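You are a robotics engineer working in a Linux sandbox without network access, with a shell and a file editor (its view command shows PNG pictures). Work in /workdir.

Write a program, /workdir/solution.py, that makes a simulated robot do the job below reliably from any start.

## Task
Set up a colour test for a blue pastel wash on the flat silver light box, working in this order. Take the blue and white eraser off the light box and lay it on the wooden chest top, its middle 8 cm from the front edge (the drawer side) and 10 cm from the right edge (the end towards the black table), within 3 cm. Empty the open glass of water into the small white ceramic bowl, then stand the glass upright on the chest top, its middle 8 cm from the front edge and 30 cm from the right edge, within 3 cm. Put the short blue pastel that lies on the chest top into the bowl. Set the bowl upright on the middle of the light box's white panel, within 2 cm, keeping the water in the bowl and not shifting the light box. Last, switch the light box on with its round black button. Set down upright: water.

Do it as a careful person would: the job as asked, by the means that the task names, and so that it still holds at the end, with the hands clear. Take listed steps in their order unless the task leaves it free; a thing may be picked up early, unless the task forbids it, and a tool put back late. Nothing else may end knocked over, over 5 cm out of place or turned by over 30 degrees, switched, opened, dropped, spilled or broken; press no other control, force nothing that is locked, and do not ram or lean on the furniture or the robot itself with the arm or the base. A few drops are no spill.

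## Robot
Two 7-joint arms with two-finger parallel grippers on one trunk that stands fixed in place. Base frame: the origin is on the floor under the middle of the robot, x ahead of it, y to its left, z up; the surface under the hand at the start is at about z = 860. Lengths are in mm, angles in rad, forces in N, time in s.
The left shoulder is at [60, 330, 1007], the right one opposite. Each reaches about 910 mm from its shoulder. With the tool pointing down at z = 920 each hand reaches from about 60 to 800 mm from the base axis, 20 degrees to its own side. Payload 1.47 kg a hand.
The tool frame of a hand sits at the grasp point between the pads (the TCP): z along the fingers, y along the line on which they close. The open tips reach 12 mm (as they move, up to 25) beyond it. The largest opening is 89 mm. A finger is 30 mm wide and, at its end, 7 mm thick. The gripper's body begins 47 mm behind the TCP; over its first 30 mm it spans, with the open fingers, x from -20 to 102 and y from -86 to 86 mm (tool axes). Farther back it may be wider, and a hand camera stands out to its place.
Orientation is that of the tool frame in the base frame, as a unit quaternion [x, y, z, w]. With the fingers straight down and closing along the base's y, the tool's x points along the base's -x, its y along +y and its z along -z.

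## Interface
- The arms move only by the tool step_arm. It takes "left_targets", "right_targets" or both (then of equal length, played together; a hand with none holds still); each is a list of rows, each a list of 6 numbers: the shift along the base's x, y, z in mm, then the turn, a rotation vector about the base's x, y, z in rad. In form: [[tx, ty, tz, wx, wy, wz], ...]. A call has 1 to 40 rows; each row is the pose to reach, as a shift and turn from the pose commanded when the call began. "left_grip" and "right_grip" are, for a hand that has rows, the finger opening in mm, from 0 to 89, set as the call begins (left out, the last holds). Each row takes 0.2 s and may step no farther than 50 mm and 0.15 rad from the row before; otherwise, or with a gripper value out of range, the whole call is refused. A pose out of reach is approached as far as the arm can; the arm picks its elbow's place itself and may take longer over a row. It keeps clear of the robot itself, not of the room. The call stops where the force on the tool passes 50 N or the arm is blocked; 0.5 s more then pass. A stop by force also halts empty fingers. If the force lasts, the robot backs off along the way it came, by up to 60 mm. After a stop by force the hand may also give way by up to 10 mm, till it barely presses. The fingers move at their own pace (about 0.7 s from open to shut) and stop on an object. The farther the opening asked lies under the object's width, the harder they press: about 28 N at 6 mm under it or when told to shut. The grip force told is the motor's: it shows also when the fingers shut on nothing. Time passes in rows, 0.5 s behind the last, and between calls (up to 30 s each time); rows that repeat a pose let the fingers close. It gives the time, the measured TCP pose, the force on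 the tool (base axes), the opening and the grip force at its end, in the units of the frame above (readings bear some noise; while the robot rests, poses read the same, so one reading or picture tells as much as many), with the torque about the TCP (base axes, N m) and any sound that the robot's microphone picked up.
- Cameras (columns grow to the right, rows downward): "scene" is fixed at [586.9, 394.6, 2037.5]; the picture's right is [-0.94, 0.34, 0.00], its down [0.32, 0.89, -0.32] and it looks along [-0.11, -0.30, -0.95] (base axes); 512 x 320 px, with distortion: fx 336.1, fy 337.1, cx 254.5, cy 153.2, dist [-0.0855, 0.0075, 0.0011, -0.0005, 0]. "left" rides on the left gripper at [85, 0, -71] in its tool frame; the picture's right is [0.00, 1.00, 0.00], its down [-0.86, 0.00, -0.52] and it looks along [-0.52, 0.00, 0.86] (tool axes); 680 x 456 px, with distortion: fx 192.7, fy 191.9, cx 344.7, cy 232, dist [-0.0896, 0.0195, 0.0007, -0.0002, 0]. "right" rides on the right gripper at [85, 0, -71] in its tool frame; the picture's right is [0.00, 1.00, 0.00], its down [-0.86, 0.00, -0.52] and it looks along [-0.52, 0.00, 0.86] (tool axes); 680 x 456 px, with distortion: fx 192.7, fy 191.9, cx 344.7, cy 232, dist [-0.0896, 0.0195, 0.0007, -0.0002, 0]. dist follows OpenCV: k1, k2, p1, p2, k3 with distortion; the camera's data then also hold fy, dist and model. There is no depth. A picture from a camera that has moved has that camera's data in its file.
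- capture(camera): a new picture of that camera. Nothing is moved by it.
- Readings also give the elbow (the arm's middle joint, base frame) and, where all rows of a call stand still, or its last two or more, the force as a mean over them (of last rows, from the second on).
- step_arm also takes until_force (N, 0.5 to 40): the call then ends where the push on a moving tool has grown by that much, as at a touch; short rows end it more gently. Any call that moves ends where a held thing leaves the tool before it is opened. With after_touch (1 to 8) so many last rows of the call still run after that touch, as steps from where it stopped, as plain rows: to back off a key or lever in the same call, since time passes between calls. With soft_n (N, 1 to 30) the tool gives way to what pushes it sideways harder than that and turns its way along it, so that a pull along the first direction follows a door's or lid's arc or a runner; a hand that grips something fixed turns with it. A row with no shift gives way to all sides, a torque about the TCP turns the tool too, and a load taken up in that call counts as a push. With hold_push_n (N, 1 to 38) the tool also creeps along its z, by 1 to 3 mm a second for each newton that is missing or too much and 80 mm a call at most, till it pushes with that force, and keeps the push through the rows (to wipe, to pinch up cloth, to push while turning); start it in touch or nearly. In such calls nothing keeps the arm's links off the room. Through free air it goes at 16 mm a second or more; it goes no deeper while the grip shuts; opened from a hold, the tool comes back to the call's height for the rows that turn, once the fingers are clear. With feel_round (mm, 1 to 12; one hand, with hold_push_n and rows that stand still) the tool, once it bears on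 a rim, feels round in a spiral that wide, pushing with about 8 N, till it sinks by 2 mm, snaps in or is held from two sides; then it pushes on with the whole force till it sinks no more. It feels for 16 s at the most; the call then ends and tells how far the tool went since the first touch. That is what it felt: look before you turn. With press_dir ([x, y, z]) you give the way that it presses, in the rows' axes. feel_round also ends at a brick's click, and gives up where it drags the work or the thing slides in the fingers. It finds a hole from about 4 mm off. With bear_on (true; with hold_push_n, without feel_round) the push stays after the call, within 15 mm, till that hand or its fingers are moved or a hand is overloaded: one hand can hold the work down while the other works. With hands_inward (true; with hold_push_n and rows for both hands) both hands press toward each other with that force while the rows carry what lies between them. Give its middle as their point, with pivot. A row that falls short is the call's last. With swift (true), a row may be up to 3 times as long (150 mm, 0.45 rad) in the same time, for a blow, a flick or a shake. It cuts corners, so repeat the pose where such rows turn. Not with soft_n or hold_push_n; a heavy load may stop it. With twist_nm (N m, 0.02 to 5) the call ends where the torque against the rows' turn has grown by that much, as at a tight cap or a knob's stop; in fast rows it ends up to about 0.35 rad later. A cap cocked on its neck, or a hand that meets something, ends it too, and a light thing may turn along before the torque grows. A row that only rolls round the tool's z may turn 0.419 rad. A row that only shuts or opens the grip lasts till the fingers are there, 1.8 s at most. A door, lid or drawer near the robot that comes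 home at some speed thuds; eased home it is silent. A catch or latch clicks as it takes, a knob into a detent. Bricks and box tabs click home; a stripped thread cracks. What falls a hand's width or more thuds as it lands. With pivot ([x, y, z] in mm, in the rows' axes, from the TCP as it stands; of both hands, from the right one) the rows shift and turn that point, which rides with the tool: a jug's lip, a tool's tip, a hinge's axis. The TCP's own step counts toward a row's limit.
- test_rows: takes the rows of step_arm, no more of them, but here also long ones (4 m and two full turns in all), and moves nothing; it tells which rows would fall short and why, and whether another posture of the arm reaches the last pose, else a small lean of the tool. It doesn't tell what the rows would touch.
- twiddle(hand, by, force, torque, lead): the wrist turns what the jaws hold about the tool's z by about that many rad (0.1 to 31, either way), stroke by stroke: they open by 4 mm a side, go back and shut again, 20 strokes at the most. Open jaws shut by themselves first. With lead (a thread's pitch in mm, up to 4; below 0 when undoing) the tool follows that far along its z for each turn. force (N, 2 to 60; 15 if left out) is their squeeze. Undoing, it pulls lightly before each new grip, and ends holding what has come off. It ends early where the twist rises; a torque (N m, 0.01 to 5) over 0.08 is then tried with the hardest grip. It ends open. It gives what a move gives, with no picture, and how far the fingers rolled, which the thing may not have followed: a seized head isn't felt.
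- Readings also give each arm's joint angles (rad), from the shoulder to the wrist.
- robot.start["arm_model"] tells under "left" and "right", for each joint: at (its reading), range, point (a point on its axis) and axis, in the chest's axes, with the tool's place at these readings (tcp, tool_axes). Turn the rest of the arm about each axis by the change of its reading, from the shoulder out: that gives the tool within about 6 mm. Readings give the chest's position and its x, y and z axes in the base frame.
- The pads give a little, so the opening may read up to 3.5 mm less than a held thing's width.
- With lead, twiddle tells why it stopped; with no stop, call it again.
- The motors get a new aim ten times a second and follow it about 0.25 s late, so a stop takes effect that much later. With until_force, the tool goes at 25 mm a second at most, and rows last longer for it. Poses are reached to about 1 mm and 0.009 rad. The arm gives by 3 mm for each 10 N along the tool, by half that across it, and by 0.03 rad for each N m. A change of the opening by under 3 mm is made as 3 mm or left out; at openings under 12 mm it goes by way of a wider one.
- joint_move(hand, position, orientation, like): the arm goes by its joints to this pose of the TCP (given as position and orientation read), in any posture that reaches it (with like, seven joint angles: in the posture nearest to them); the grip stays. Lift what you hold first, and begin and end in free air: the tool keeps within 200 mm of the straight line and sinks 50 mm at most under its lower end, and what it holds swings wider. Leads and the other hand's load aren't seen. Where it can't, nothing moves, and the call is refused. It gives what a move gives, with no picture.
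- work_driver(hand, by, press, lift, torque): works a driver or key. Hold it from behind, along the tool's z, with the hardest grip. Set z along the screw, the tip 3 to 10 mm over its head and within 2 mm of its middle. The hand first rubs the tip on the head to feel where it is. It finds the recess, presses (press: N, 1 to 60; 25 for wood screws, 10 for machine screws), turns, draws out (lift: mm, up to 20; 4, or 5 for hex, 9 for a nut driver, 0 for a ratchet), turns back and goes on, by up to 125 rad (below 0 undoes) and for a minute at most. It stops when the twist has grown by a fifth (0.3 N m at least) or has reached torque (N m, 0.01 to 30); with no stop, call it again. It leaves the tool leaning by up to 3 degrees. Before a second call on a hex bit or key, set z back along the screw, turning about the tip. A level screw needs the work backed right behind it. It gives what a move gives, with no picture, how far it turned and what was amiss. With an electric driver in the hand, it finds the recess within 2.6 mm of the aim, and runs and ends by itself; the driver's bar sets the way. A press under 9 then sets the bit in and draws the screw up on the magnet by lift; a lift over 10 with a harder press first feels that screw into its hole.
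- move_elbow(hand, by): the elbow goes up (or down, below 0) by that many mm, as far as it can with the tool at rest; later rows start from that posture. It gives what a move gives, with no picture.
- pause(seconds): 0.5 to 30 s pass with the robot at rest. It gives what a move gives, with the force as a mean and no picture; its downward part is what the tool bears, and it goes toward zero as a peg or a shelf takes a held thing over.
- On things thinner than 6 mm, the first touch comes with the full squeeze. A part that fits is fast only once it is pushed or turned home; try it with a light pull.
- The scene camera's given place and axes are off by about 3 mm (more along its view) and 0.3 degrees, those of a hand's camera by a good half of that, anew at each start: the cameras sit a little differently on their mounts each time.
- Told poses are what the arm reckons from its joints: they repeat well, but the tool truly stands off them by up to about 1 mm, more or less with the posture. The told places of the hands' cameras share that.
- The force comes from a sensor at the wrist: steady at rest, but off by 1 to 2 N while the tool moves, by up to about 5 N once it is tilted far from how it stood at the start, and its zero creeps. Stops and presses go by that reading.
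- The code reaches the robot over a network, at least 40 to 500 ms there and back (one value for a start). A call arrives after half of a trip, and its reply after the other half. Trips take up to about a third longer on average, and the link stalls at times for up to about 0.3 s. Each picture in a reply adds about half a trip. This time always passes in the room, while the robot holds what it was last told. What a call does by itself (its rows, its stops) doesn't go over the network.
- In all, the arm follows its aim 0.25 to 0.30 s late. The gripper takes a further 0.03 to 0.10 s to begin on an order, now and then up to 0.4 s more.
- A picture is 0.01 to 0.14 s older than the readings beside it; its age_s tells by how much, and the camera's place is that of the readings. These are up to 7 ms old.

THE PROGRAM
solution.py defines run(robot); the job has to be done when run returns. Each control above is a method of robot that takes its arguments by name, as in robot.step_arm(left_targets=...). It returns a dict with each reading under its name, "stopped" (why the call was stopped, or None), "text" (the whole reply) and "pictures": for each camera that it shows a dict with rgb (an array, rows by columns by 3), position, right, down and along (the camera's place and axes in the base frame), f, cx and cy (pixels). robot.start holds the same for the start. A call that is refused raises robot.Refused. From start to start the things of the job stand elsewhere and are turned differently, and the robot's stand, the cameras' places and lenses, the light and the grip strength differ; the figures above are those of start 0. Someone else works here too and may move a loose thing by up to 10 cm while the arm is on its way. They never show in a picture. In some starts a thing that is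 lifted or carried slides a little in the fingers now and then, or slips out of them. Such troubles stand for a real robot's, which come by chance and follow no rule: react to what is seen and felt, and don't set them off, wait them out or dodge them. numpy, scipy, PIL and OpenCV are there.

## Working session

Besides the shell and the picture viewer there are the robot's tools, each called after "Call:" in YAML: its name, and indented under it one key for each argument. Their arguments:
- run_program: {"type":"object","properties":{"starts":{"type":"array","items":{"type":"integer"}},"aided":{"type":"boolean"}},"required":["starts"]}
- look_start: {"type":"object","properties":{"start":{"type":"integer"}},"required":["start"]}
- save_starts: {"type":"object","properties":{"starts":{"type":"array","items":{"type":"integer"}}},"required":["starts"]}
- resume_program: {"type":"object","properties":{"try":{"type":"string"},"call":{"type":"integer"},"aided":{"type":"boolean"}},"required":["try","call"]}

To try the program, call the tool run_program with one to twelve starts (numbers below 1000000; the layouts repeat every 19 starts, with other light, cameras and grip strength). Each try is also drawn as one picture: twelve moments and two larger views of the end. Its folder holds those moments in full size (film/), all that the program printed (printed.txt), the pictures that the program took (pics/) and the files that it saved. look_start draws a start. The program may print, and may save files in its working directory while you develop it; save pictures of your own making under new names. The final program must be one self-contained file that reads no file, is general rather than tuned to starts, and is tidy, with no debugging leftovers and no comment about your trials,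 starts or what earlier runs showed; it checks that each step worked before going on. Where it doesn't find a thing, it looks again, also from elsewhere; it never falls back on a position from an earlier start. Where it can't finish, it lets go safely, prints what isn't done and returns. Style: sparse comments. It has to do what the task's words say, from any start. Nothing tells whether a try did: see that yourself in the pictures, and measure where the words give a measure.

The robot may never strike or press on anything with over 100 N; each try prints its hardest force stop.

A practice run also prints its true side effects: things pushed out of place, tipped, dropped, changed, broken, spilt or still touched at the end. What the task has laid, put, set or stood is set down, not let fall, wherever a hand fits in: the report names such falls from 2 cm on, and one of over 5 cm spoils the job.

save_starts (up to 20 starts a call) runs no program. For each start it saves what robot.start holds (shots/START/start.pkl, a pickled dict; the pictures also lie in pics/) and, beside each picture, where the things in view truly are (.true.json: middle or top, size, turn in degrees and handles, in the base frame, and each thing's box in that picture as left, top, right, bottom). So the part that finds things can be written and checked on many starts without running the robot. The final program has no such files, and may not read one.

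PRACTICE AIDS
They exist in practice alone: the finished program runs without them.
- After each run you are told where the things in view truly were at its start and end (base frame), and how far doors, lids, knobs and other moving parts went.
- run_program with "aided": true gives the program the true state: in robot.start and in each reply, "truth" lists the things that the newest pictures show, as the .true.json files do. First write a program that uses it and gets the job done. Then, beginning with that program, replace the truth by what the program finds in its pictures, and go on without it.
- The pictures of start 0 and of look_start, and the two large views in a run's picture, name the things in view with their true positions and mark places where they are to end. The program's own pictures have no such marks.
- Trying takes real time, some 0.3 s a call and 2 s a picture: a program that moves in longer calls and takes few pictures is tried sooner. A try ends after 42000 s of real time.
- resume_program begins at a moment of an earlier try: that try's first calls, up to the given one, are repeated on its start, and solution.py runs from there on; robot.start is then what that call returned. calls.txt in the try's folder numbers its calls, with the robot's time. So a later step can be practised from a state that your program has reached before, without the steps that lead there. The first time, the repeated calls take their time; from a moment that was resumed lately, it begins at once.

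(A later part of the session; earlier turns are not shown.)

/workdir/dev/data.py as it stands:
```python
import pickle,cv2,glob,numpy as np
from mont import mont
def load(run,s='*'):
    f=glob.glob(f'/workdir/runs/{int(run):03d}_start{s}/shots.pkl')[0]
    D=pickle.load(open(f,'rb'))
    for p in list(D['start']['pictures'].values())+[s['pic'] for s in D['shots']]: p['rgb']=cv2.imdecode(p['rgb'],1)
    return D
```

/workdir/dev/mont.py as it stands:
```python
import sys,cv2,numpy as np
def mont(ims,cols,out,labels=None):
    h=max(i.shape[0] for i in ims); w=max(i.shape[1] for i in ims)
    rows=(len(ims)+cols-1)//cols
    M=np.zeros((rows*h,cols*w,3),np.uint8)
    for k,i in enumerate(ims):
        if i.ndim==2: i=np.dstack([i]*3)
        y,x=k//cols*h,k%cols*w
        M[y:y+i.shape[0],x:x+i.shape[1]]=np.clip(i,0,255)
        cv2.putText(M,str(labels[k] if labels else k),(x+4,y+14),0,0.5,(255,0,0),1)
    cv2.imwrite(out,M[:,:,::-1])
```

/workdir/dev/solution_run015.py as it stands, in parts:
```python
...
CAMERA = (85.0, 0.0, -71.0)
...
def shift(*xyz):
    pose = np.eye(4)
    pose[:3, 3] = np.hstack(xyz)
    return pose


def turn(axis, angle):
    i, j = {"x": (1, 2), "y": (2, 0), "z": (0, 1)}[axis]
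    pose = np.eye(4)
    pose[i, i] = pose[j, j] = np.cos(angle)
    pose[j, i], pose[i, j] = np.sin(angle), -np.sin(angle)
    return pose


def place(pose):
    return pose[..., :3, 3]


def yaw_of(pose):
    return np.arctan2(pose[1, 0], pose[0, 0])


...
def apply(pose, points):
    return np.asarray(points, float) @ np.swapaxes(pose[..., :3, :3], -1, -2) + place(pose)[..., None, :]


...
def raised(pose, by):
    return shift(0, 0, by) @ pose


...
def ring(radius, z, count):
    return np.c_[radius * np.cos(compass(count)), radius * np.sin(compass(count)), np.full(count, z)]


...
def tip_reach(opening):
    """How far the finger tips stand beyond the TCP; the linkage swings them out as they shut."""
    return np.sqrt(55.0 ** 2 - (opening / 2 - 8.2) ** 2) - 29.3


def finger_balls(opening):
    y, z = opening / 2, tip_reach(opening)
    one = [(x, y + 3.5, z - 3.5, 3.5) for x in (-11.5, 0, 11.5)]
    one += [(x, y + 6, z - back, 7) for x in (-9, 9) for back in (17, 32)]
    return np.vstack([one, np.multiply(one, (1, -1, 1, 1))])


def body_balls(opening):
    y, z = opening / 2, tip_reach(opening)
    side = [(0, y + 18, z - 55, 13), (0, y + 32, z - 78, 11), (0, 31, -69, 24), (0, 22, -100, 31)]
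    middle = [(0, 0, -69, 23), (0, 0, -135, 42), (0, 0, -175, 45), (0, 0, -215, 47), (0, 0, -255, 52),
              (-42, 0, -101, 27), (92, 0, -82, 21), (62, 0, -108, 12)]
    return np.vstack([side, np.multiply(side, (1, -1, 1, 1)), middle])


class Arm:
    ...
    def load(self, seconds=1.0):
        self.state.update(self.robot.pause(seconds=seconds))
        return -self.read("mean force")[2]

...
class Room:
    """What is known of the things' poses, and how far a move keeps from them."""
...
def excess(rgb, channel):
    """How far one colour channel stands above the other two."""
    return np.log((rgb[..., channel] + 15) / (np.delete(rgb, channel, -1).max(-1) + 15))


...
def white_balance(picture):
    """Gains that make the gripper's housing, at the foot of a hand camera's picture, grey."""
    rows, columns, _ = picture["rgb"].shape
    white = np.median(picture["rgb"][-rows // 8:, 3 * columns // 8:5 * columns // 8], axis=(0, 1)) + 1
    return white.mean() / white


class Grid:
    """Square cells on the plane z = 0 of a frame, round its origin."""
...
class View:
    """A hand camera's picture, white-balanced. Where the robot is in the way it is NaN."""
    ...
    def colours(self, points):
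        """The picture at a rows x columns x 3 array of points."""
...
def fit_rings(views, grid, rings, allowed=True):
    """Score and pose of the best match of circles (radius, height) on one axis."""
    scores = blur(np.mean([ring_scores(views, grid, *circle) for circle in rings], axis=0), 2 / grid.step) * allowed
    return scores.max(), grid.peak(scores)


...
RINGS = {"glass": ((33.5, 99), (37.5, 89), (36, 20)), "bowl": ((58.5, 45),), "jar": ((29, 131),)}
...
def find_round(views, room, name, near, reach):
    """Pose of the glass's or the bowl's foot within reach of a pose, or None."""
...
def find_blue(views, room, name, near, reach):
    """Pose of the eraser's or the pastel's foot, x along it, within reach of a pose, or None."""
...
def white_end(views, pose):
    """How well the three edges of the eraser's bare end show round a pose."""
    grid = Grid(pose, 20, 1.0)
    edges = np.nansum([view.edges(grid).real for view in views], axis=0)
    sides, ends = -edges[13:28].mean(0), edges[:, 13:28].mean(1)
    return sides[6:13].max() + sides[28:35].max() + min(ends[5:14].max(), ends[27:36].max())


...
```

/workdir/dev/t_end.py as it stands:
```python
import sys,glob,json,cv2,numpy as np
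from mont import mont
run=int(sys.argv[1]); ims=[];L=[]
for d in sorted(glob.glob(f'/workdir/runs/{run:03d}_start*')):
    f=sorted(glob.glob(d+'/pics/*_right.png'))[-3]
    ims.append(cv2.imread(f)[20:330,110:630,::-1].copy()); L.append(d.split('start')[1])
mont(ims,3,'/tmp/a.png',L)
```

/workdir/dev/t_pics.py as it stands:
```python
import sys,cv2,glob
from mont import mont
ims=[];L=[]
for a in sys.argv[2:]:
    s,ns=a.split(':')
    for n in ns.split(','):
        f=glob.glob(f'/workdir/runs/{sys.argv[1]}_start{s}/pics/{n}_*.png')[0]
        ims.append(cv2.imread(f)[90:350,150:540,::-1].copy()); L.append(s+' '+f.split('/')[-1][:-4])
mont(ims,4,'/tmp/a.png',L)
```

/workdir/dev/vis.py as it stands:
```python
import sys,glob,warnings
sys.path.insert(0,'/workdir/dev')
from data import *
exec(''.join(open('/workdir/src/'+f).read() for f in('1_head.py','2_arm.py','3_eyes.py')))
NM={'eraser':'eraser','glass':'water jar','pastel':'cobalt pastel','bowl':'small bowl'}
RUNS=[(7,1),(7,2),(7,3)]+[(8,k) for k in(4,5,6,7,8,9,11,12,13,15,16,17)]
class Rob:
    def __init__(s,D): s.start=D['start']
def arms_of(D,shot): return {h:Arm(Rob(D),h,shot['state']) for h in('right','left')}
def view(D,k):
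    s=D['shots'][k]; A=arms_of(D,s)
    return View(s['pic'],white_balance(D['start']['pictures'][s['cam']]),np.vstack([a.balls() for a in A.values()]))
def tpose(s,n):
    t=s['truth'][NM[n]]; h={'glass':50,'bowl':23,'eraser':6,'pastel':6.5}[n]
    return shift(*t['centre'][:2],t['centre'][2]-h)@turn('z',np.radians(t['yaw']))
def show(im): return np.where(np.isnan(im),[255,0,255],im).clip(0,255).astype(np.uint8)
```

Call:
run_program:
  starts: [1912,1913,1914,1915,1916,1917,1918,1919,1920,1921,1922,1925]

```text
start 1912: the program ran to its end; ended at 386 s after 186 calls; force stops 0; side effects: none; picture: runs/015_start1912/film.png
truly, at the start (base frame, mm): eraser middle [519.0, 290.0, 888.0], turned -90.0 degrees; chest top top [584.0, 110.0, 860.0], turned -90.0 degrees; water jar middle [653.0, 14.0, 910.0], turned 179.0 degrees; small bowl middle [542.0, -197.0, 883.0], turned 36.0 degrees; cobalt pastel middle [389.0, -148.0, 866.0], turned -126.0 degrees; light box top top [539.0, 290.0, 882.0], turned -90.0 degrees; light box power button middle [390.0, 125.0, 882.0], slid to -0.0 (shut 0.0, open 2.0); light box middle [530.0, 290.0, 871.0], turned -90.0 degrees; plant sprayer trigger middle [690.0, -201.0, 1040.0], turned to -0.0 degrees (shut 0.0, open 20.0)
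truly, at the end (base frame, mm): eraser middle [415.0, -219.0, 866.0], turned -90.0 degrees; chest top top [584.0, 110.0, 860.0], turned -90.0 degrees; water jar middle [405.0, -18.0, 910.0], turned 144.0 degrees; small bowl middle [540.0, 291.0, 905.0], turned 35.0 degrees; light box top top [539.0, 290.0, 882.0], turned -90.0 degrees; light box middle [530.0, 290.0, 871.0], turned -90.0 degrees
truly, parts that move: light box power button slides from 0 (shut) to 2 (open) mm: -0 at the start, -0 to 2 on the way, -0 at the end; plant sprayer trigger turns from 0 (shut) to 20 (open) degrees: -0 at the start, -0 to -0 on the way, -0 at the end; top chest drawer slides from 0 (shut) to 413 (open) mm: 0 at the start, 0 to 0 on the way, 0 at the end; second chest drawer slides from 0 (shut) to 413 (open) mm: 0 at the start, 0 to 0 on the way, 0 at the end; third chest drawer slides from 0 (shut) to 413 (open) mm: 0 at the start, 0 to 0 on the way, 0 at the end
The colour test is set up.

start 1913: the program ran to its end; ended at 381 s after 208 calls; force stops 0; side effects: none; picture: runs/015_start1913/film.png
truly, at the start (base frame, mm): eraser middle [469.0, 240.0, 888.0], turned -90.0 degrees; chest top top [534.0, 60.0, 860.0], turned -90.0 degrees; water jar middle [556.0, -170.0, 910.0], turned -177.0 degrees; small bowl middle [430.0, -180.0, 883.0], turned -90.0 degrees; cobalt pastel middle [615.0, -21.0, 866.0], turned 29.0 degrees; light box top top [489.0, 240.0, 882.0], turned -90.0 degrees; light box power button middle [340.0, 75.0, 882.0], slid to -0.0 (shut 0.0, open 2.0); light box middle [480.0, 240.0, 871.0], turned -90.0 degrees; plant sprayer trigger middle [640.0, -251.0, 1040.0], turned to -0.0 degrees (shut 0.0, open 20.0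); jar lid middle [650.0, -140.0, 984.0], turned -90.0 degrees; plant sprayer middle [650.0, -280.0, 972.0], turned -70.0 degrees; rice jar middle [650.0, -140.0, 924.0], turned -90.0 degrees
truly, at the end (base frame, mm): eraser middle [355.0, -270.0, 866.0], turned -106.0 degrees; chest top top [534.0, 60.0, 860.0], turned -90.0 degrees; water jar middle [357.0, -72.0, 910.0], turned -108.0 degrees; small bowl middle [489.0, 241.0, 905.0], turned -87.0 degrees; light box top top [489.0, 240.0, 882.0], turned -90.0 degrees; light box middle [480.0, 240.0, 871.0], turned -90.0 degrees
truly, parts that move: light box power button slides from 0 (shut) to 2 (open) mm: -0 at the start, -0 to 1.1 on the way, -0 at the end; plant sprayer trigger turns from 0 (shut) to 20 (open) degrees: -0 at the start, -0 to -0 on the way, -0 at the end; top chest drawer slides from 0 (shut) to 413 (open) mm: 0 at the start, 0 to 0 on the way, 0 at the end; second chest drawer slides from 0 (shut) to 413 (open) mm: 0 at the start, 0 to 0 on the way, 0 at the end; desk fan vanes turns from 0 (shut) to 180 (open) degrees: 0 at the start, 0 to 0 on the way, 0 at the end
Trying to empty the glass into the bowl: the bowl has been moved.
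The colour test is set up.

start 1914: the program ran to its end; ended at 333 s after 184 calls; force stops 0; side effects: none; picture: runs/015_start1914/film.png
truly, at the start (base frame, mm): eraser middle [469.0, 290.0, 888.0], turned -90.0 degrees; chest top top [534.0, 110.0, 860.0], turned -90.0 degrees; water jar middle [520.0, 0.0, 910.0], turned -90.0 degrees; small bowl middle [486.0, -133.0, 883.0], turned 151.0 degrees; cobalt pastel middle [398.0, 56.0, 866.0], turned 176.0 degrees; light box top top [489.0, 290.0, 882.0], turned -90.0 degrees; light box power button middle [340.0, 125.0, 882.0], slid to -0.0 (shut 0.0, open 2.0); light box middle [480.0, 290.0, 871.0], turned -90.0 degrees; plant sprayer trigger middle [639.0, -201.0, 1040.0], turned to -0.0 degrees (shut 0.0, open 20.0); jar lid middle [650.0, -90.0, 984.0], turned -90.0 degrees; rice jar middle [650.0, -90.0, 924.0], turned -90.0 degrees; plant sprayer middle [650.0, -230.0, 972.0], turned -70.0 degrees
truly, at the end (base frame, mm): eraser middle [354.0, -215.0, 866.0], turned -88.0 degrees; chest top top [534.0, 110.0, 860.0], turned -90.0 degrees; water jar middle [348.0, -27.0, 910.0], turned -124.0 degrees; small bowl middle [490.0, 292.0, 905.0], turned 154.0 degrees; light box top top [489.0, 290.0, 882.0], turned -90.0 degrees; light box middle [480.0, 290.0, 871.0], turned -90.0 degrees; desk fan vanes middle [570.0, -632.0, 1065.0], turned to 0.0 degrees (shut 0.0, open 180.0)
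truly, parts that move: light box power button slides from 0 (shut) to 2 (open) mm: -0 at the start, -0 to 2 on the way, -0 at the end; plant sprayer trigger turns from 0 (shut) to 20 (open) degrees: -0 at the start, -0 to -0 on the way, -0 at the end; desk fan vanes turns from 0 (shut) to 180 (open) degrees: 0 at the start, 0 to 0 on the way, 0 at the end; top chest drawer slides from 0 (shut) to 413 (open) mm: 0 at the start, 0 to 0 on the way, 0 at the end; second chest drawer slides from 0 (shut) to 413 (open) mm: 0 at the start, 0 to 0 on the way, 0 at the end
The colour test is set up.

start 1915: the program ran to its end; ended at 381 s after 207 calls; force stops 0; side effects: none; picture: runs/015_start1915/film.png
truly, at the start (base frame, mm): eraser middle [419.0, 290.0, 888.0], turned -90.0 degrees; chest top top [484.0, 110.0, 860.0], turned -90.0 degrees; water jar middle [655.0, 11.0, 910.0], turned -7.0 degrees; small bowl middle [420.0, -165.0, 883.0], turned -76.0 degrees; cobalt pastel middle [376.0, 37.0, 866.0], turned 162.0 degrees; light box top top [439.0, 290.0, 882.0], turned -90.0 degrees; light box power button middle [290.0, 125.0, 882.0], slid to -0.0 (shut 0.0, open 2.0); light box middle [430.0, 290.0, 871.0], turned -90.0 degrees; plant sprayer trigger middle [590.0, -201.0, 1040.0], turned to -0.0 degrees (shut 0.0, open 20.0); jar lid middle [600.0, -90.0, 984.0], turned -90.0 degrees; plant sprayer middle [600.0, -230.0, 972.0], turned -70.0 degrees; rice jar middle [600.0, -90.0, 924.0], turned -90.0 degrees
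truly, at the end (base frame, mm): eraser middle [307.0, -221.0, 866.0], turned -90.0 degrees; chest top top [484.0, 110.0, 860.0], turned -90.0 degrees; water jar middle [295.0, -27.0, 910.0], turned -24.0 degrees; small bowl middle [441.0, 288.0, 905.0], turned -75.0 degrees; light box top top [439.0, 290.0, 882.0], turned -90.0 degrees; light box middle [430.0, 290.0, 871.0], turned -90.0 degrees; desk fan vanes middle [520.0, -632.0, 1065.0], turned to 0.0 degrees (shut 0.0, open 180.0); plant sprayer trigger middle [590.0, -201.0, 1040.0], turned to -0.0 degrees (shut 0.0, open 20.0)
truly, parts that move: light box power button slides from 0 (shut) to 2 (open) mm: -0 at the start, -0 to 1 on the way, -0 at the end; plant sprayer trigger turns from 0 (shut) to 20 (open) degrees: -0 at the start, -0 to -0 on the way, -0 at the end; desk fan vanes turns from 0 (shut) to 180 (open) degrees: 0 at the start, 0 to 0 on the way, 0 at the end; top chest drawer slides from 0 (shut) to 413 (open) mm: 0 at the start, 0 to 0 on the way, 0 at the end
Trying to lay the eraser on the chest top: the eraser is no longer where it was.
The colour test is set up.

start 1916: the program ran to its end; ended at 357 s after 185 calls; force stops 0; side effects: none; picture: runs/015_start1916/film.png
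truly, at the start (base frame, mm): eraser middle [519.0, 290.0, 888.0], turned -90.0 degrees; chest top top [584.0, 110.0, 860.0], turned -90.0 degrees; water jar middle [570.0, 0.0, 910.0], turned -90.0 degrees; small bowl middle [480.0, -130.0, 883.0], turned -90.0 degrees; cobalt pastel middle [635.0, -69.0, 866.0], turned -30.0 degrees; light box top top [539.0, 290.0, 882.0], turned -90.0 degrees; light box power button middle [390.0, 125.0, 882.0], slid to -0.0 (shut 0.0, open 2.0); light box middle [530.0, 290.0, 871.0], turned -90.0 degrees; plant sprayer trigger middle [689.0, -201.0, 1040.0], turned to -0.0 degrees (shut 0.0, open 20.0); jar lid middle [700.0, -90.0, 984.0], turned -90.0 degrees
truly, at the end (base frame, mm): eraser middle [404.0, -216.0, 866.0], turned -107.0 degrees; chest top top [584.0, 110.0, 860.0], turned -90.0 degrees; water jar middle [402.0, -20.0, 910.0], turned -102.0 degrees; small bowl middle [541.0, 291.0, 905.0], turned -87.0 degrees; light box top top [539.0, 290.0, 882.0], turned -90.0 degrees; light box middle [530.0, 290.0, 871.0], turned -90.0 degrees
truly, parts that move: light box power button slides from 0 (shut) to 2 (open) mm: -0 at the start, -0 to 2 on the way, -0 at the end; plant sprayer trigger turns from 0 (shut) to 20 (open) degrees: -0 at the start, -0 to -0 on the way, -0 at the end; top chest drawer slides from 0 (shut) to 413 (open) mm: 0 at the start, 0 to 0 on the way, 0 at the end; second chest drawer slides from 0 (shut) to 413 (open) mm: 0 at the start, 0 to 0 on the way, 0 at the end; third chest drawer slides from 0 (shut) to 413 (open) mm: 0 at the start, 0 to 0 on the way, 0 at the end
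The colour test is set up.

start 1917: the program ran to its end; ended at 483 s after 259 calls; force stops 0; side effects: none; picture: runs/015_start1917/film.png
truly, at the start (base frame, mm): eraser middle [519.0, 290.0, 888.0], turned -90.0 degrees; chest top top [584.0, 110.0, 860.0], turned -90.0 degrees; water jar middle [610.0, -89.0, 910.0], turned 179.0 degrees; small bowl middle [510.0, -218.0, 883.0], turned -175.0 degrees; cobalt pastel middle [669.0, -13.0, 866.0], turned -61.0 degrees; light box top top [539.0, 290.0, 882.0], turned -90.0 degrees; light box power button middle [390.0, 125.0, 882.0], slid to -0.0 (shut 0.0, open 2.0); light box middle [530.0, 290.0, 871.0], turned -90.0 degrees; plant sprayer trigger middle [689.0, -201.0, 1040.0], turned to -0.0 degrees (shut 0.0, open 20.0); jar lid middle [700.0, -90.0, 984.0], turned -90.0 degrees; plant sprayer middle [700.0, -230.0, 972.0], turned -70.0 degrees
truly, at the end (base frame, mm): eraser middle [405.0, -214.0, 866.0], turned -159.0 degrees; chest top top [584.0, 110.0, 860.0], turned -90.0 degrees; water jar middle [406.0, -20.0, 910.0], turned 144.0 degrees; small bowl middle [541.0, 291.0, 905.0], turned -173.0 degrees; light box top top [539.0, 290.0, 882.0], turned -90.0 degrees; light box middle [530.0, 290.0, 871.0], turned -90.0 degrees
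truly, parts that move: light box power button slides from 0 (shut) to 2 (open) mm: -0 at the start, -0 to 2 on the way, -0 at the end; plant sprayer trigger turns from 0 (shut) to 20 (open) degrees: -0 at the start, -0 to -0 on the way, -0 at the end; top chest drawer slides from 0 (shut) to 413 (open) mm: 0 at the start, 0 to 0 on the way, 0 at the end; second chest drawer slides from 0 (shut) to 413 (open) mm: 0 at the start, 0 to 0 on the way, 0 at the end; third chest drawer slides from 0 (shut) to 413 (open) mm: 0 at the start, 0 to 0 on the way, 0 at the end; desk fan vanes turns from 0 (shut) to 180 (open) degrees: 0 at the start, 0 to 0 on the way, 0 at the end; desk fan speed dial turns from 0 (shut) to 120 (open) degrees: 0 at the start, 0 to 0 on the way, 0 at the end
Trying to set the bowl on the panel: the eraser has been moved.
Trying to lay the eraser on the chest top: the eraser is no longer where it was.
The colour test is set up.

start 1918: the program ran to its end; ended at 377 s after 185 calls; force stops 0; side effects: none; picture: runs/015_start1918/film.png
truly, at the start (base frame, mm): eraser middle [469.0, 290.0, 888.0], turned -90.0 degrees; chest top top [534.0, 110.0, 860.0], turned -90.0 degrees; water jar middle [405.0, -47.0, 910.0], turned -161.0 degrees; small bowl middle [484.0, -259.0, 883.0], turned 76.0 degrees; cobalt pastel middle [329.0, -150.0, 866.0], turned 176.0 degrees; light box top top [489.0, 290.0, 882.0], turned -90.0 degrees; light box power button middle [340.0, 125.0, 882.0], slid to -0.0 (shut 0.0, open 2.0); light box middle [480.0, 290.0, 871.0], turned -90.0 degrees; plant sprayer trigger middle [640.0, -201.0, 1040.0], turned to -0.0 degrees (shut 0.0, open 20.0); jar lid middle [650.0, -90.0, 984.0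], turned -90.0 degrees; plant sprayer middle [650.0, -230.0, 972.0], turned -70.0 degrees; rice jar middle [650.0, -90.0, 924.0], turned -90.0 degrees
truly, at the end (base frame, mm): eraser middle [361.0, -219.0, 866.0], turned -20.0 degrees; chest top top [534.0, 110.0, 860.0], turned -90.0 degrees; water jar middle [354.0, -17.0, 910.0], turned -178.0 degrees; small bowl middle [491.0, 290.0, 905.0], turned 71.0 degrees; light box top top [489.0, 290.0, 882.0], turned -90.0 degrees; light box middle [480.0, 290.0, 871.0], turned -90.0 degrees; desk fan vanes middle [570.0, -632.0, 1065.0], turned to 0.0 degrees (shut 0.0, open 180.0)
truly, parts that move: light box power button slides from 0 (shut) to 2 (open) mm: -0 at the start, -0 to 2 on the way, -0 at the end; plant sprayer trigger turns from 0 (shut) to 20 (open) degrees: -0 at the start, -0 to -0 on the way, -0 at the end; desk fan vanes turns from 0 (shut) to 180 (open) degrees: 0 at the start, 0 to 0 on the way, 0 at the end; top chest drawer slides from 0 (shut) to 413 (open) mm: 0 at the start, 0 to 0 on the way, 0 at the end; second chest drawer slides from 0 (shut) to 413 (open) mm: 0 at the start, 0 to 0 on the way, 0 at the end; desk fan speed dial turns from 0 (shut) to 120 (open) degrees: 0 at the start, 0 to 0 on the way, 0 at the end
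The colour test is set up.

start 1919: the program ran to its end; ended at 374 s after 188 calls; force stops 0; side effects: none; picture: runs/015_start1919/film.png
truly, at the start (base frame, mm): eraser middle [469.0, 290.0, 888.0], turned -90.0 degrees; chest top top [534.0, 110.0, 860.0], turned -90.0 degrees; water jar middle [520.0, 0.0, 910.0], turned -90.0 degrees; small bowl middle [457.0, -236.0, 883.0], turned 45.0 degrees; cobalt pastel middle [579.0, 19.0, 866.0], turned 90.0 degrees; light box top top [489.0, 290.0, 882.0], turned -90.0 degrees; light box power button middle [340.0, 125.0, 882.0], slid to -0.0 (shut 0.0, open 2.0); light box middle [480.0, 290.0, 871.0], turned -90.0 degrees; plant sprayer trigger middle [639.0, -201.0, 1040.0], turned to -0.0 degrees (shut 0.0, open 20.0); jar lid middle [650.0, -90.0, 984.0], turned -90.0 degrees; plant sprayer middle [650.0, -230.0, 972.0], turned -70.0 degrees; rice jar middle [650.0, -90.0, 924.0], turned -90.0 degrees
truly, at the end (base frame, mm): eraser middle [360.0, -217.0, 866.0], turned -158.0 degrees; chest top top [534.0, 110.0, 860.0], turned -90.0 degrees; water jar middle [355.0, -14.0, 910.0], turned -125.0 degrees; small bowl middle [492.0, 287.0, 905.0], turned 48.0 degrees; light box top top [489.0, 290.0, 882.0], turned -90.0 degrees; light box power button middle [340.0, 125.0, 882.0], slid to -0.0 (shut 0.0, open 2.0); light box middle [480.0, 290.0, 871.0], turned -90.0 degrees; desk fan vanes middle [570.0, -632.0, 1065.0], turned to 0.0 degrees (shut 0.0, open 180.0)
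truly, parts that move: light box power button slides from 0 (shut) to 2 (open) mm: -0 at the start, -0 to 1 on the way, -0 at the end; plant sprayer trigger turns from 0 (shut) to 20 (open) degrees: -0 at the start, -0 to -0 on the way, -0 at the end; desk fan vanes turns from 0 (shut) to 180 (open) degrees: 0 at the start, 0 to 0 on the way, 0 at the end; top chest drawer slides from 0 (shut) to 413 (open) mm: 0 at the start, 0 to 0 on the way, 0 at the end; second chest drawer slides from 0 (shut) to 413 (open) mm: 0 at the start, 0 to 0 on the way, 0 at the end; desk fan speed dial turns from 0 (shut) to 120 (open) degrees: 0 at the start, 0 to 0 on the way, 0 at the end
The colour test is set up.

start 1920: the program ran to its end; ended at 485 s after 243 calls; force stops 0; side effects: none; picture: runs/015_start1920/film.png
truly, at the start (base frame, mm): eraser middle [469.0, 290.0, 888.0], turned -90.0 degrees; chest top top [534.0, 110.0, 860.0], turned -90.0 degrees; water jar middle [496.0, 7.0, 910.0], turned 92.0 degrees; small bowl middle [484.0, -135.0, 883.0], turned -106.0 degrees; cobalt pastel middle [419.0, -32.0, 866.0], turned 19.0 degrees; light box top top [489.0, 290.0, 882.0], turned -90.0 degrees; light box middle [480.0, 290.0, 871.0], turned -90.0 degrees; plant sprayer trigger middle [639.0, -201.0, 1040.0], turned to -0.0 degrees (shut 0.0, open 20.0)
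truly, at the end (base frame, mm): eraser middle [356.0, -217.0, 866.0], turned -106.0 degrees; chest top top [534.0, 110.0, 860.0], turned -90.0 degrees; water jar middle [336.0, -27.0, 910.0], turned 29.0 degrees; small bowl middle [488.0, 289.0, 905.0], turned -104.0 degrees; light box top top [489.0, 290.0, 882.0], turned -90.0 degrees; light box middle [480.0, 290.0, 871.0], turned -90.0 degrees; desk fan vanes middle [570.0, -632.0, 1065.0], turned to 0.0 degrees (shut 0.0, open 180.0)
truly, parts that move: plant sprayer trigger turns from 0 (shut) to 20 (open) degrees: -0 at the start, -0 to -0 on the way, -0 at the end; desk fan vanes turns from 0 (shut) to 180 (open) degrees: 0 at the start, 0 to 0 on the way, 0 at the end; top chest drawer slides from 0 (shut) to 413 (open) mm: 0 at the start, 0 to 0 on the way, 0 at the end; light box power button slides from 0 (shut) to 2 (open) mm: -0 at the start, -0 to 2 on the way, -0 at the end; second chest drawer slides from 0 (shut) to 413 (open) mm: 0 at the start, 0 to 0 on the way, 0 at the end
Trying to lay the eraser on the chest top: the eraser slipped out of the fingers.
Trying to empty the glass into the bowl: the glass slipped out of the fingers.
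The colour test is set up.

start 1921: the program ran to its end; ended at 347 s after 180 calls; force stops 0; side effects: none; picture: runs/015_start1921/film.png
truly, at the start (base frame, mm): eraser middle [469.0, 290.0, 888.0], turned -90.0 degrees; chest top top [534.0, 110.0, 860.0], turned -90.0 degrees; water jar middle [520.0, 0.0, 910.0], turned -90.0 degrees; small bowl middle [496.0, -270.0, 883.0], turned -13.0 degrees; cobalt pastel middle [530.0, -148.0, 866.0], turned 94.0 degrees; light box top top [489.0, 290.0, 882.0], turned -90.0 degrees; light box power button middle [340.0, 125.0, 882.0], slid to -0.0 (shut 0.0, open 2.0); light box middle [480.0, 290.0, 871.0], turned -90.0 degrees; plant sprayer trigger middle [639.0, -201.0, 1040.0], turned to -0.0 degrees (shut 0.0, open 20.0); jar lid middle [650.0, -90.0, 984.0], turned -90.0 degrees; plant sprayer middle [650.0, -230.0, 972.0], turned -70.0 degrees
truly, at the end (base frame, mm): eraser middle [353.0, -217.0, 866.0], turned -90.0 degrees; chest top top [534.0, 110.0, 860.0], turned -90.0 degrees; water jar middle [355.0, -18.0, 910.0], turned -109.0 degrees; small bowl middle [488.0, 288.0, 905.0], turned -10.0 degrees; light box top top [489.0, 290.0, 882.0], turned -90.0 degrees; light box middle [480.0, 290.0, 871.0], turned -90.0 degrees; desk fan vanes middle [570.0, -632.0, 1065.0], turned to 0.0 degrees (shut 0.0, open 180.0)
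truly, parts that move: light box power button slides from 0 (shut) to 2 (open) mm: -0 at the start, -0 to 1 on the way, -0 at the end; plant sprayer trigger turns from 0 (shut) to 20 (open) degrees: -0 at the start, -0 to -0 on the way, -0 at the end; desk fan vanes turns from 0 (shut) to 180 (open) degrees: 0 at the start, 0 to 0 on the way, 0 at the end; top chest drawer slides from 0 (shut) to 413 (open) mm: 0 at the start, 0 to 0 on the way, 0 at the end; second chest drawer slides from 0 (shut) to 413 (open) mm: 0 at the start, 0 to 0 on the way, 0 at the end; desk fan speed dial turns from 0 (shut) to 120 (open) degrees: 0 at the start, 0 to 0 on the way, 0 at the end
The colour test is set up.

start 1922: the program ran to its end; ended at 422 s after 206 calls; force stops 0; side effects: none; picture: runs/015_start1922/film.png
truly, at the start (base frame, mm): eraser middle [469.0, 240.0, 888.0], turned -90.0 degrees; chest top top [534.0, 60.0, 860.0], turned -90.0 degrees; water jar middle [347.0, -28.0, 910.0], turned -92.0 degrees; small bowl middle [490.0, -308.0, 883.0], turned 57.0 degrees; cobalt pastel middle [507.0, -33.0, 866.0], turned -37.0 degrees; light box top top [489.0, 240.0, 882.0], turned -90.0 degrees; light box power button middle [340.0, 75.0, 882.0], slid to -0.0 (shut 0.0, open 2.0); light box middle [480.0, 240.0, 871.0], turned -90.0 degrees; plant sprayer trigger middle [639.0, -251.0, 1040.0], turned to -0.0 degrees (shut 0.0, open 20.0); jar lid middle [650.0, -140.0, 984.0], turned -90.0 degrees
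truly, at the end (base frame, mm): eraser middle [358.0, -268.0, 866.0], turned -88.0 degrees; chest top top [534.0, 60.0, 860.0], turned -90.0 degrees; water jar middle [356.0, -65.0, 910.0], turned -126.0 degrees; small bowl middle [492.0, 238.0, 905.0], turned 72.0 degrees; light box top top [489.0, 240.0, 882.0], turned -90.0 degrees; light box power button middle [340.0, 75.0, 882.0], slid to -0.0 (shut 0.0, open 2.0); light box middle [480.0, 240.0, 871.0], turned -90.0 degrees
truly, parts that move: light box power button slides from 0 (shut) to 2 (open) mm: -0 at the start, -0 to 1.5 on the way, -0 at the end; plant sprayer trigger turns from 0 (shut) to 20 (open) degrees: -0 at the start, -0 to -0 on the way, -0 at the end; top chest drawer slides from 0 (shut) to 413 (open) mm: 0 at the start, 0 to 0 on the way, 0 at the end; second chest drawer slides from 0 (shut) to 413 (open) mm: 0 at the start, 0 to 0 on the way, 0 at the end; desk fan vanes turns from 0 (shut) to 180 (open) degrees: 0 at the start, 0 to 0 on the way, 0 at the end; desk fan speed dial turns from 0 (shut) to 120 (open) degrees: 0 at the start, 0 to 0 on the way, 0 at the end
Trying to lay the eraser on the chest top: the eraser is no longer where it was.
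The colour test is set up.

start 1925: the program ran to its end; ended at 354 s after 187 calls; force stops 0; side effects: none; picture: runs/015_start1925/film.png
truly, at the start (base frame, mm): eraser middle [469.0, 290.0, 888.0], turned -90.0 degrees; chest top top [534.0, 110.0, 860.0], turned -90.0 degrees; water jar middle [520.0, 0.0, 910.0], turned -90.0 degrees; small bowl middle [510.0, -241.0, 883.0], turned -138.0 degrees; cobalt pastel middle [308.0, -99.0, 866.0], turned -49.0 degrees; light box top top [489.0, 290.0, 882.0], turned -90.0 degrees; light box power button middle [340.0, 125.0, 882.0], slid to -0.0 (shut 0.0, open 2.0); light box middle [480.0, 290.0, 871.0], turned -90.0 degrees; plant sprayer trigger middle [640.0, -201.0, 1040.0], turned to -0.0 degrees (shut 0.0, open 20.0); jar lid middle [650.0, -90.0, 984.0], turned -90.0 degrees; rice jar middle [650.0, -90.0, 924.0], turned -90.0 degrees; top chest drawer middle [467.0, 110.0, 756.0], slid to 0.0 (shut 0.0, open 413.0); plant sprayer middle [650.0, -230.0, 972.0], turned -70.0 degrees
truly, at the end (base frame, mm): eraser middle [355.0, -220.0, 866.0], turned -90.0 degrees; chest top top [534.0, 110.0, 860.0], turned -90.0 degrees; water jar middle [358.0, -11.0, 910.0], turned -107.0 degrees; small bowl middle [491.0, 289.0, 905.0], turned -141.0 degrees; light box top top [489.0, 290.0, 882.0], turned -90.0 degrees; light box middle [480.0, 290.0, 871.0], turned -90.0 degrees; desk fan vanes middle [570.0, -632.0, 1065.0], turned to 0.0 degrees (shut 0.0, open 180.0)
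truly, parts that move: light box power button slides from 0 (shut) to 2 (open) mm: -0 at the start, -0 to 1.4 on the way, -0 at the end; plant sprayer trigger turns from 0 (shut) to 20 (open) degrees: -0 at the start, -0 to -0 on the way, -0 at the end; top chest drawer slides from 0 (shut) to 413 (open) mm: 0 at the start, 0 to 0 on the way, 0 at the end; desk fan vanes turns from 0 (shut) to 180 (open) degrees: 0 at the start, 0 to 0 on the way, 0 at the end; second chest drawer slides from 0 (shut) to 413 (open) mm: 0 at the start, 0 to 0 on the way, 0 at the end; desk fan speed dial turns from 0 (shut) to 120 (open) degrees: 0 at the start, 0 to 0 on the way, 0 at the end
The colour test is set up.
```

```bash
cd /workdir && cp solution.py dev/solution_run015.py && cd runs && python - <<'EOF'
import glob,json
for s,a,b in ((1917,36,80),(1913,12,34)):
    print(s,'; '.join('%s %s'%(f.split('/')[-1][:5],[round(x) for x in json.load(open(f))['position']]) for f in sorted(glob.glob(f'015_start{s}/pics/*.json'))[a:b]))
EOF
```

```text
1917 127_l [605, 106, 986]; 128_r [340, -400, 1385]; 130_l [611, 96, 954]; 132_r [340, -400, 1385]; 138_l [492, -112, 978]; 147_r [339, -400, 1385]; 148_l [340, 360, 1385]; 150_r [421, 79, 1254]; 152_r [626, -21, 1256]; 154_r [430, -192, 1254]; 161_l [381, -207, 1041]; 162_r [340, -401, 1385]; 165_l [388, -218, 1009]; 167_l [394, -226, 975]; 168_r [340, -401, 1385]; 172_r [340, -401, 1385]; 173_l [340, 361, 1385]; 176_r [421, 79, 1254]; 178_r [627, -21, 1254]; 180_r [432, -190, 1254]; 187_r [471, -225, 1010]; 188_l [341, 361, 1385]; 190_r [459, -232, 975]; 194_r [340, -401, 1385]; 195_l [341, 361, 1385]; 198_r [422, 80, 1253]; 200_r [627, -21, 1254]; 202_r [431, -192, 1254]; 209_r [315, -289, 1043]; 210_l [341, 361, 1385]; 212_r [311, -292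, 1010]; 214_l [340, 361, 1385]; 219_l [341, 361, 1385]; 227_r [340, -401, 1385]; 228_l [340, 361, 1385]; 230_r [422, 80, 1254]; 232_r [626, -22, 1253]; 235_r [432, -191, 1254]; 241_l [596, -117, 1041]; 242_r [340, -400, 1385]; 244_l [596, -131, 1008]; 247_l [596, -141, 975]; 248_r [340, -400, 1385]; 252_l [596, -141, 1021]
1913 043_r [340, -400, 1385]; 053_r [340, -400, 1385]; 054_l [341, 360, 1385]; 057_r [371, 28, 1254]; 059_r [576, -72, 1254]; 062_r [380, -241, 1254]; 070_r [507, -126, 1089]; 071_l [341, 360, 1385]; 074_r [526, -147, 1070]; 076_r [548, -164, 1050]; 077_l [341, 360, 1385]; 082_r [340, -400, 1385]; 083_l [341, 360, 1385]; 086_r [372, 31, 1255]; 088_r [576, -70, 1255]; 090_r [380, -241, 1254]; 098_r [514, -221, 1089]; 099_l [341, 360, 1385]; 101_r [531, -196, 1069]; 104_r [550, -174, 1049]; 105_l [341, 360, 1385]; 109_r [549, -175, 1095]
```

```bash
cd /workdir/dev && python t_pics.py 015 1917:154,161,165,167,168,180,187,190,202,209,212,235 1913:062,071,077,090
```

```text
(no output)
```

View /tmp/a.png

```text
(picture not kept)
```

```bash
cd /workdir/dev && cat > pv.py <<'EOF'
from vis import *
import json
warnings.simplefilter('ignore')
def pic(d,n):
    f=glob.glob(f'/workdir/runs/{d}/pics/{n}*.png')[0]; j=json.load(open(f[:-3]+'json')); j['rgb']=cv2.imread(f)[...,::-1].copy(); j['cam']=f.split('_')[-1][:-4]; return j
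def tool(p):
    R=np.array([p['right'],p['down'],p['along']]).T@np.array([[0,1,0],[-.857,0,-.515],[-.515,0,.857]])
    T=np.eye(4); T[:3,:3]=R; T[:3,3]=p['position']-R@CAMERA; return T
def hand(T,op):
    kn=[(0,s*(op/2+13),tip_reach(op)-44,13) for s in(-1,1)]
    h=np.vstack([finger_balls(op),body_balls(op),kn])+(0,0,0,2); return np.c_[apply(T,h[:,:3]),h[:,3]]
def pv(d,n,op=0,extra=()):
    p=pic(d,n); return View(p,white_balance(pic(d,'000_'+p['cam'])),np.vstack([hand(tool(p),op),*extra]))
def mkroom(cx,cy):
    room=Room([]); room.things['chest']=shift(cx-264,cy-430,860); room.chest_size=np.array([520,860.]); room.things['box']=shift(cx-54,cy+180,882); return room
def proj(v,P):
    l=(P-v.eye)@v.axes.T
    return cv2.projectPoints(l,np.zeros(3),np.zeros(3),np.array([[v.focal[0],0,v.centre[0]],[0,v.focal[1],v.centre[1]],[0,0,1]]),v.lens)[0][:,0]
EOF
cat > t_fa.py <<'EOF'
from pv import *
d='015_start1917'; room=mkroom(584,110); near=shift(360,-260,860); ims=[];L=[]
for n in ('180','187','190','202','209','212'):
    v=pv(d,n,42 if n not in('180','202') else 0); p=find_blue([v],room,'eraser',near,60)
    G=Grid(raised(near,6),60,1.); C=v.colours(G.points); m=excess(C,2)>0.22
    sl=np.linalg.norm((place(near)-v.eye)[:2])/(v.eye[2]-860)
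    print(n,None if p is None else (np.round(place(p)),round(np.degrees(yaw_of(p)))),'area',m.sum(),round(m.sum()/(1+.35*sl)),'slant %.2f'%sl)
    if p is not None: print('   ends',[round(float(white_end([v],p@shift(-12,0,0)@turn('z',a)@shift(31,0,12))),2) for a in(0,np.pi)])
    if n in('187','190'): ims.append(cv2.resize(show(C),(440,440))); L.append(n)
d='015_start1913'; room=mkroom(534,60); t=shift(430,-180,860)
T=tool(pic(d,'076')); v=pv(d,'077',89,[hand(T,89)]); p=find_round([v],room,'bowl',t,110)
print(None if p is None else place(p),[round(float(fit_rings([v],Grid(q,8,1.),RINGS['bowl'])[0]),2) for q in (t,p) if q is not None])
im=cv2.resize(show(v.rgb),None,fx=4,fy=4); raw=cv2.resize(pic(d,'077')['rgb'],None,fx=4,fy=4)
for q,c in ((t,(0,255,0)),(p,(255,0,0))):
    if q is not None:
        for x,y in proj(v,apply(q,ring(58.5,45,24))): cv2.circle(im,(int(4*x+2),int(4*y+2)),1,c,-1)
x,y=(4*proj(v,place(t)[None])[0]).astype(int)
ims+=[a[y-220:y+220,x-220:x+220].copy() for a in (raw,im)]; L+=['077']*2
mont(ims,4,'/tmp/a.png',L)
EOF
python t_fa.py
```

```text
180 (array([ 371., -266.,  860.]), -158) area 625 574 slant 0.25
   ends [2.39, 1.07]
187 (array([ 366., -268.,  860.]), -160) area 710 559 slant 0.77
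   ends [1.58, 0.66]
190 (array([ 388., -260.,  860.]), 21) area 743 566 slant 0.89
   ends [1.18, 1.07]
202 (array([ 371., -266.,  860.]), -159) area 621 571 slant 0.25
   ends [2.37, 0.84]
209 (array([ 373., -267.,  860.]), -159) area 714 648 slant 0.29
   ends [2.77, 1.16]
212 (array([ 374., -267.,  860.]), -158) area 745 656 slant 0.39
   ends [2.64, 0.91]
[ 451. -131.  860.] [0.25, 0.42]
```

View /tmp/a.png

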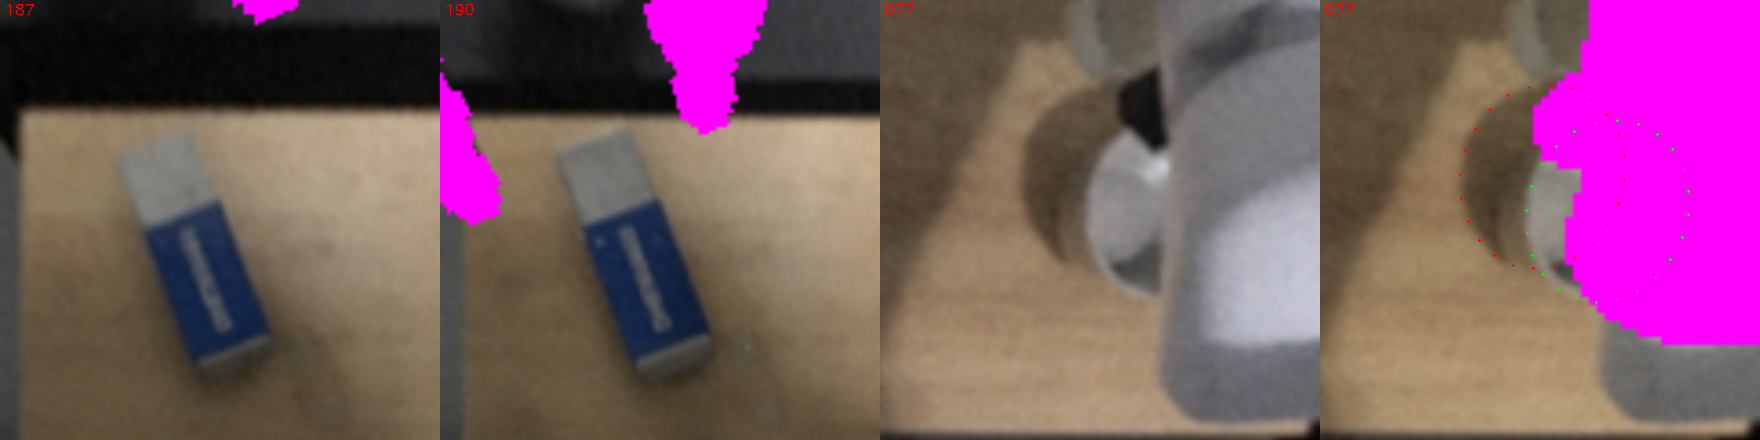

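```bash
cd /workdir; ls; ls src dev; diff solution.py dev/solution_run015.py && echo same; cd dev; python t_end.py 15
```

```text
build.sh
dev
pics
runs
shots
solution.py
src
start0
dev:
a.png
b.png
base.py
cam.py
data.py
eyes_truth.py
hooks.py
hooks_pour.py
inhand.py
job_old.py
kin.py
m0.txt
m1.txt
m_left.png
m_right.png
m_scene.png
mock.py
mont.py
moved.py
mv0.txt
mv1.txt
plantest.py
pv.py
solution_run014.py
solution_run015.py
stats.py
t_1906.py
t_bowl3.py
t_bowl4.py
t_bowl5.py
t_box2.py
t_cal.py
t_close.py
t_empty.py
t_end.py
t_err.py
t_fa.py
t_glance.py
t_hb.py
t_held.py
t_held2.py
t_lit.py
t_lit2.py
t_park.py
t_pics.py
t_pud.py
t_ring.py
t_self.py
t_stress.py
t_survey.py
truth.py
vis.py

src:
1_head.py
2_arm.py
3_eyes.py
4_plan.py
5_job.py
same
```

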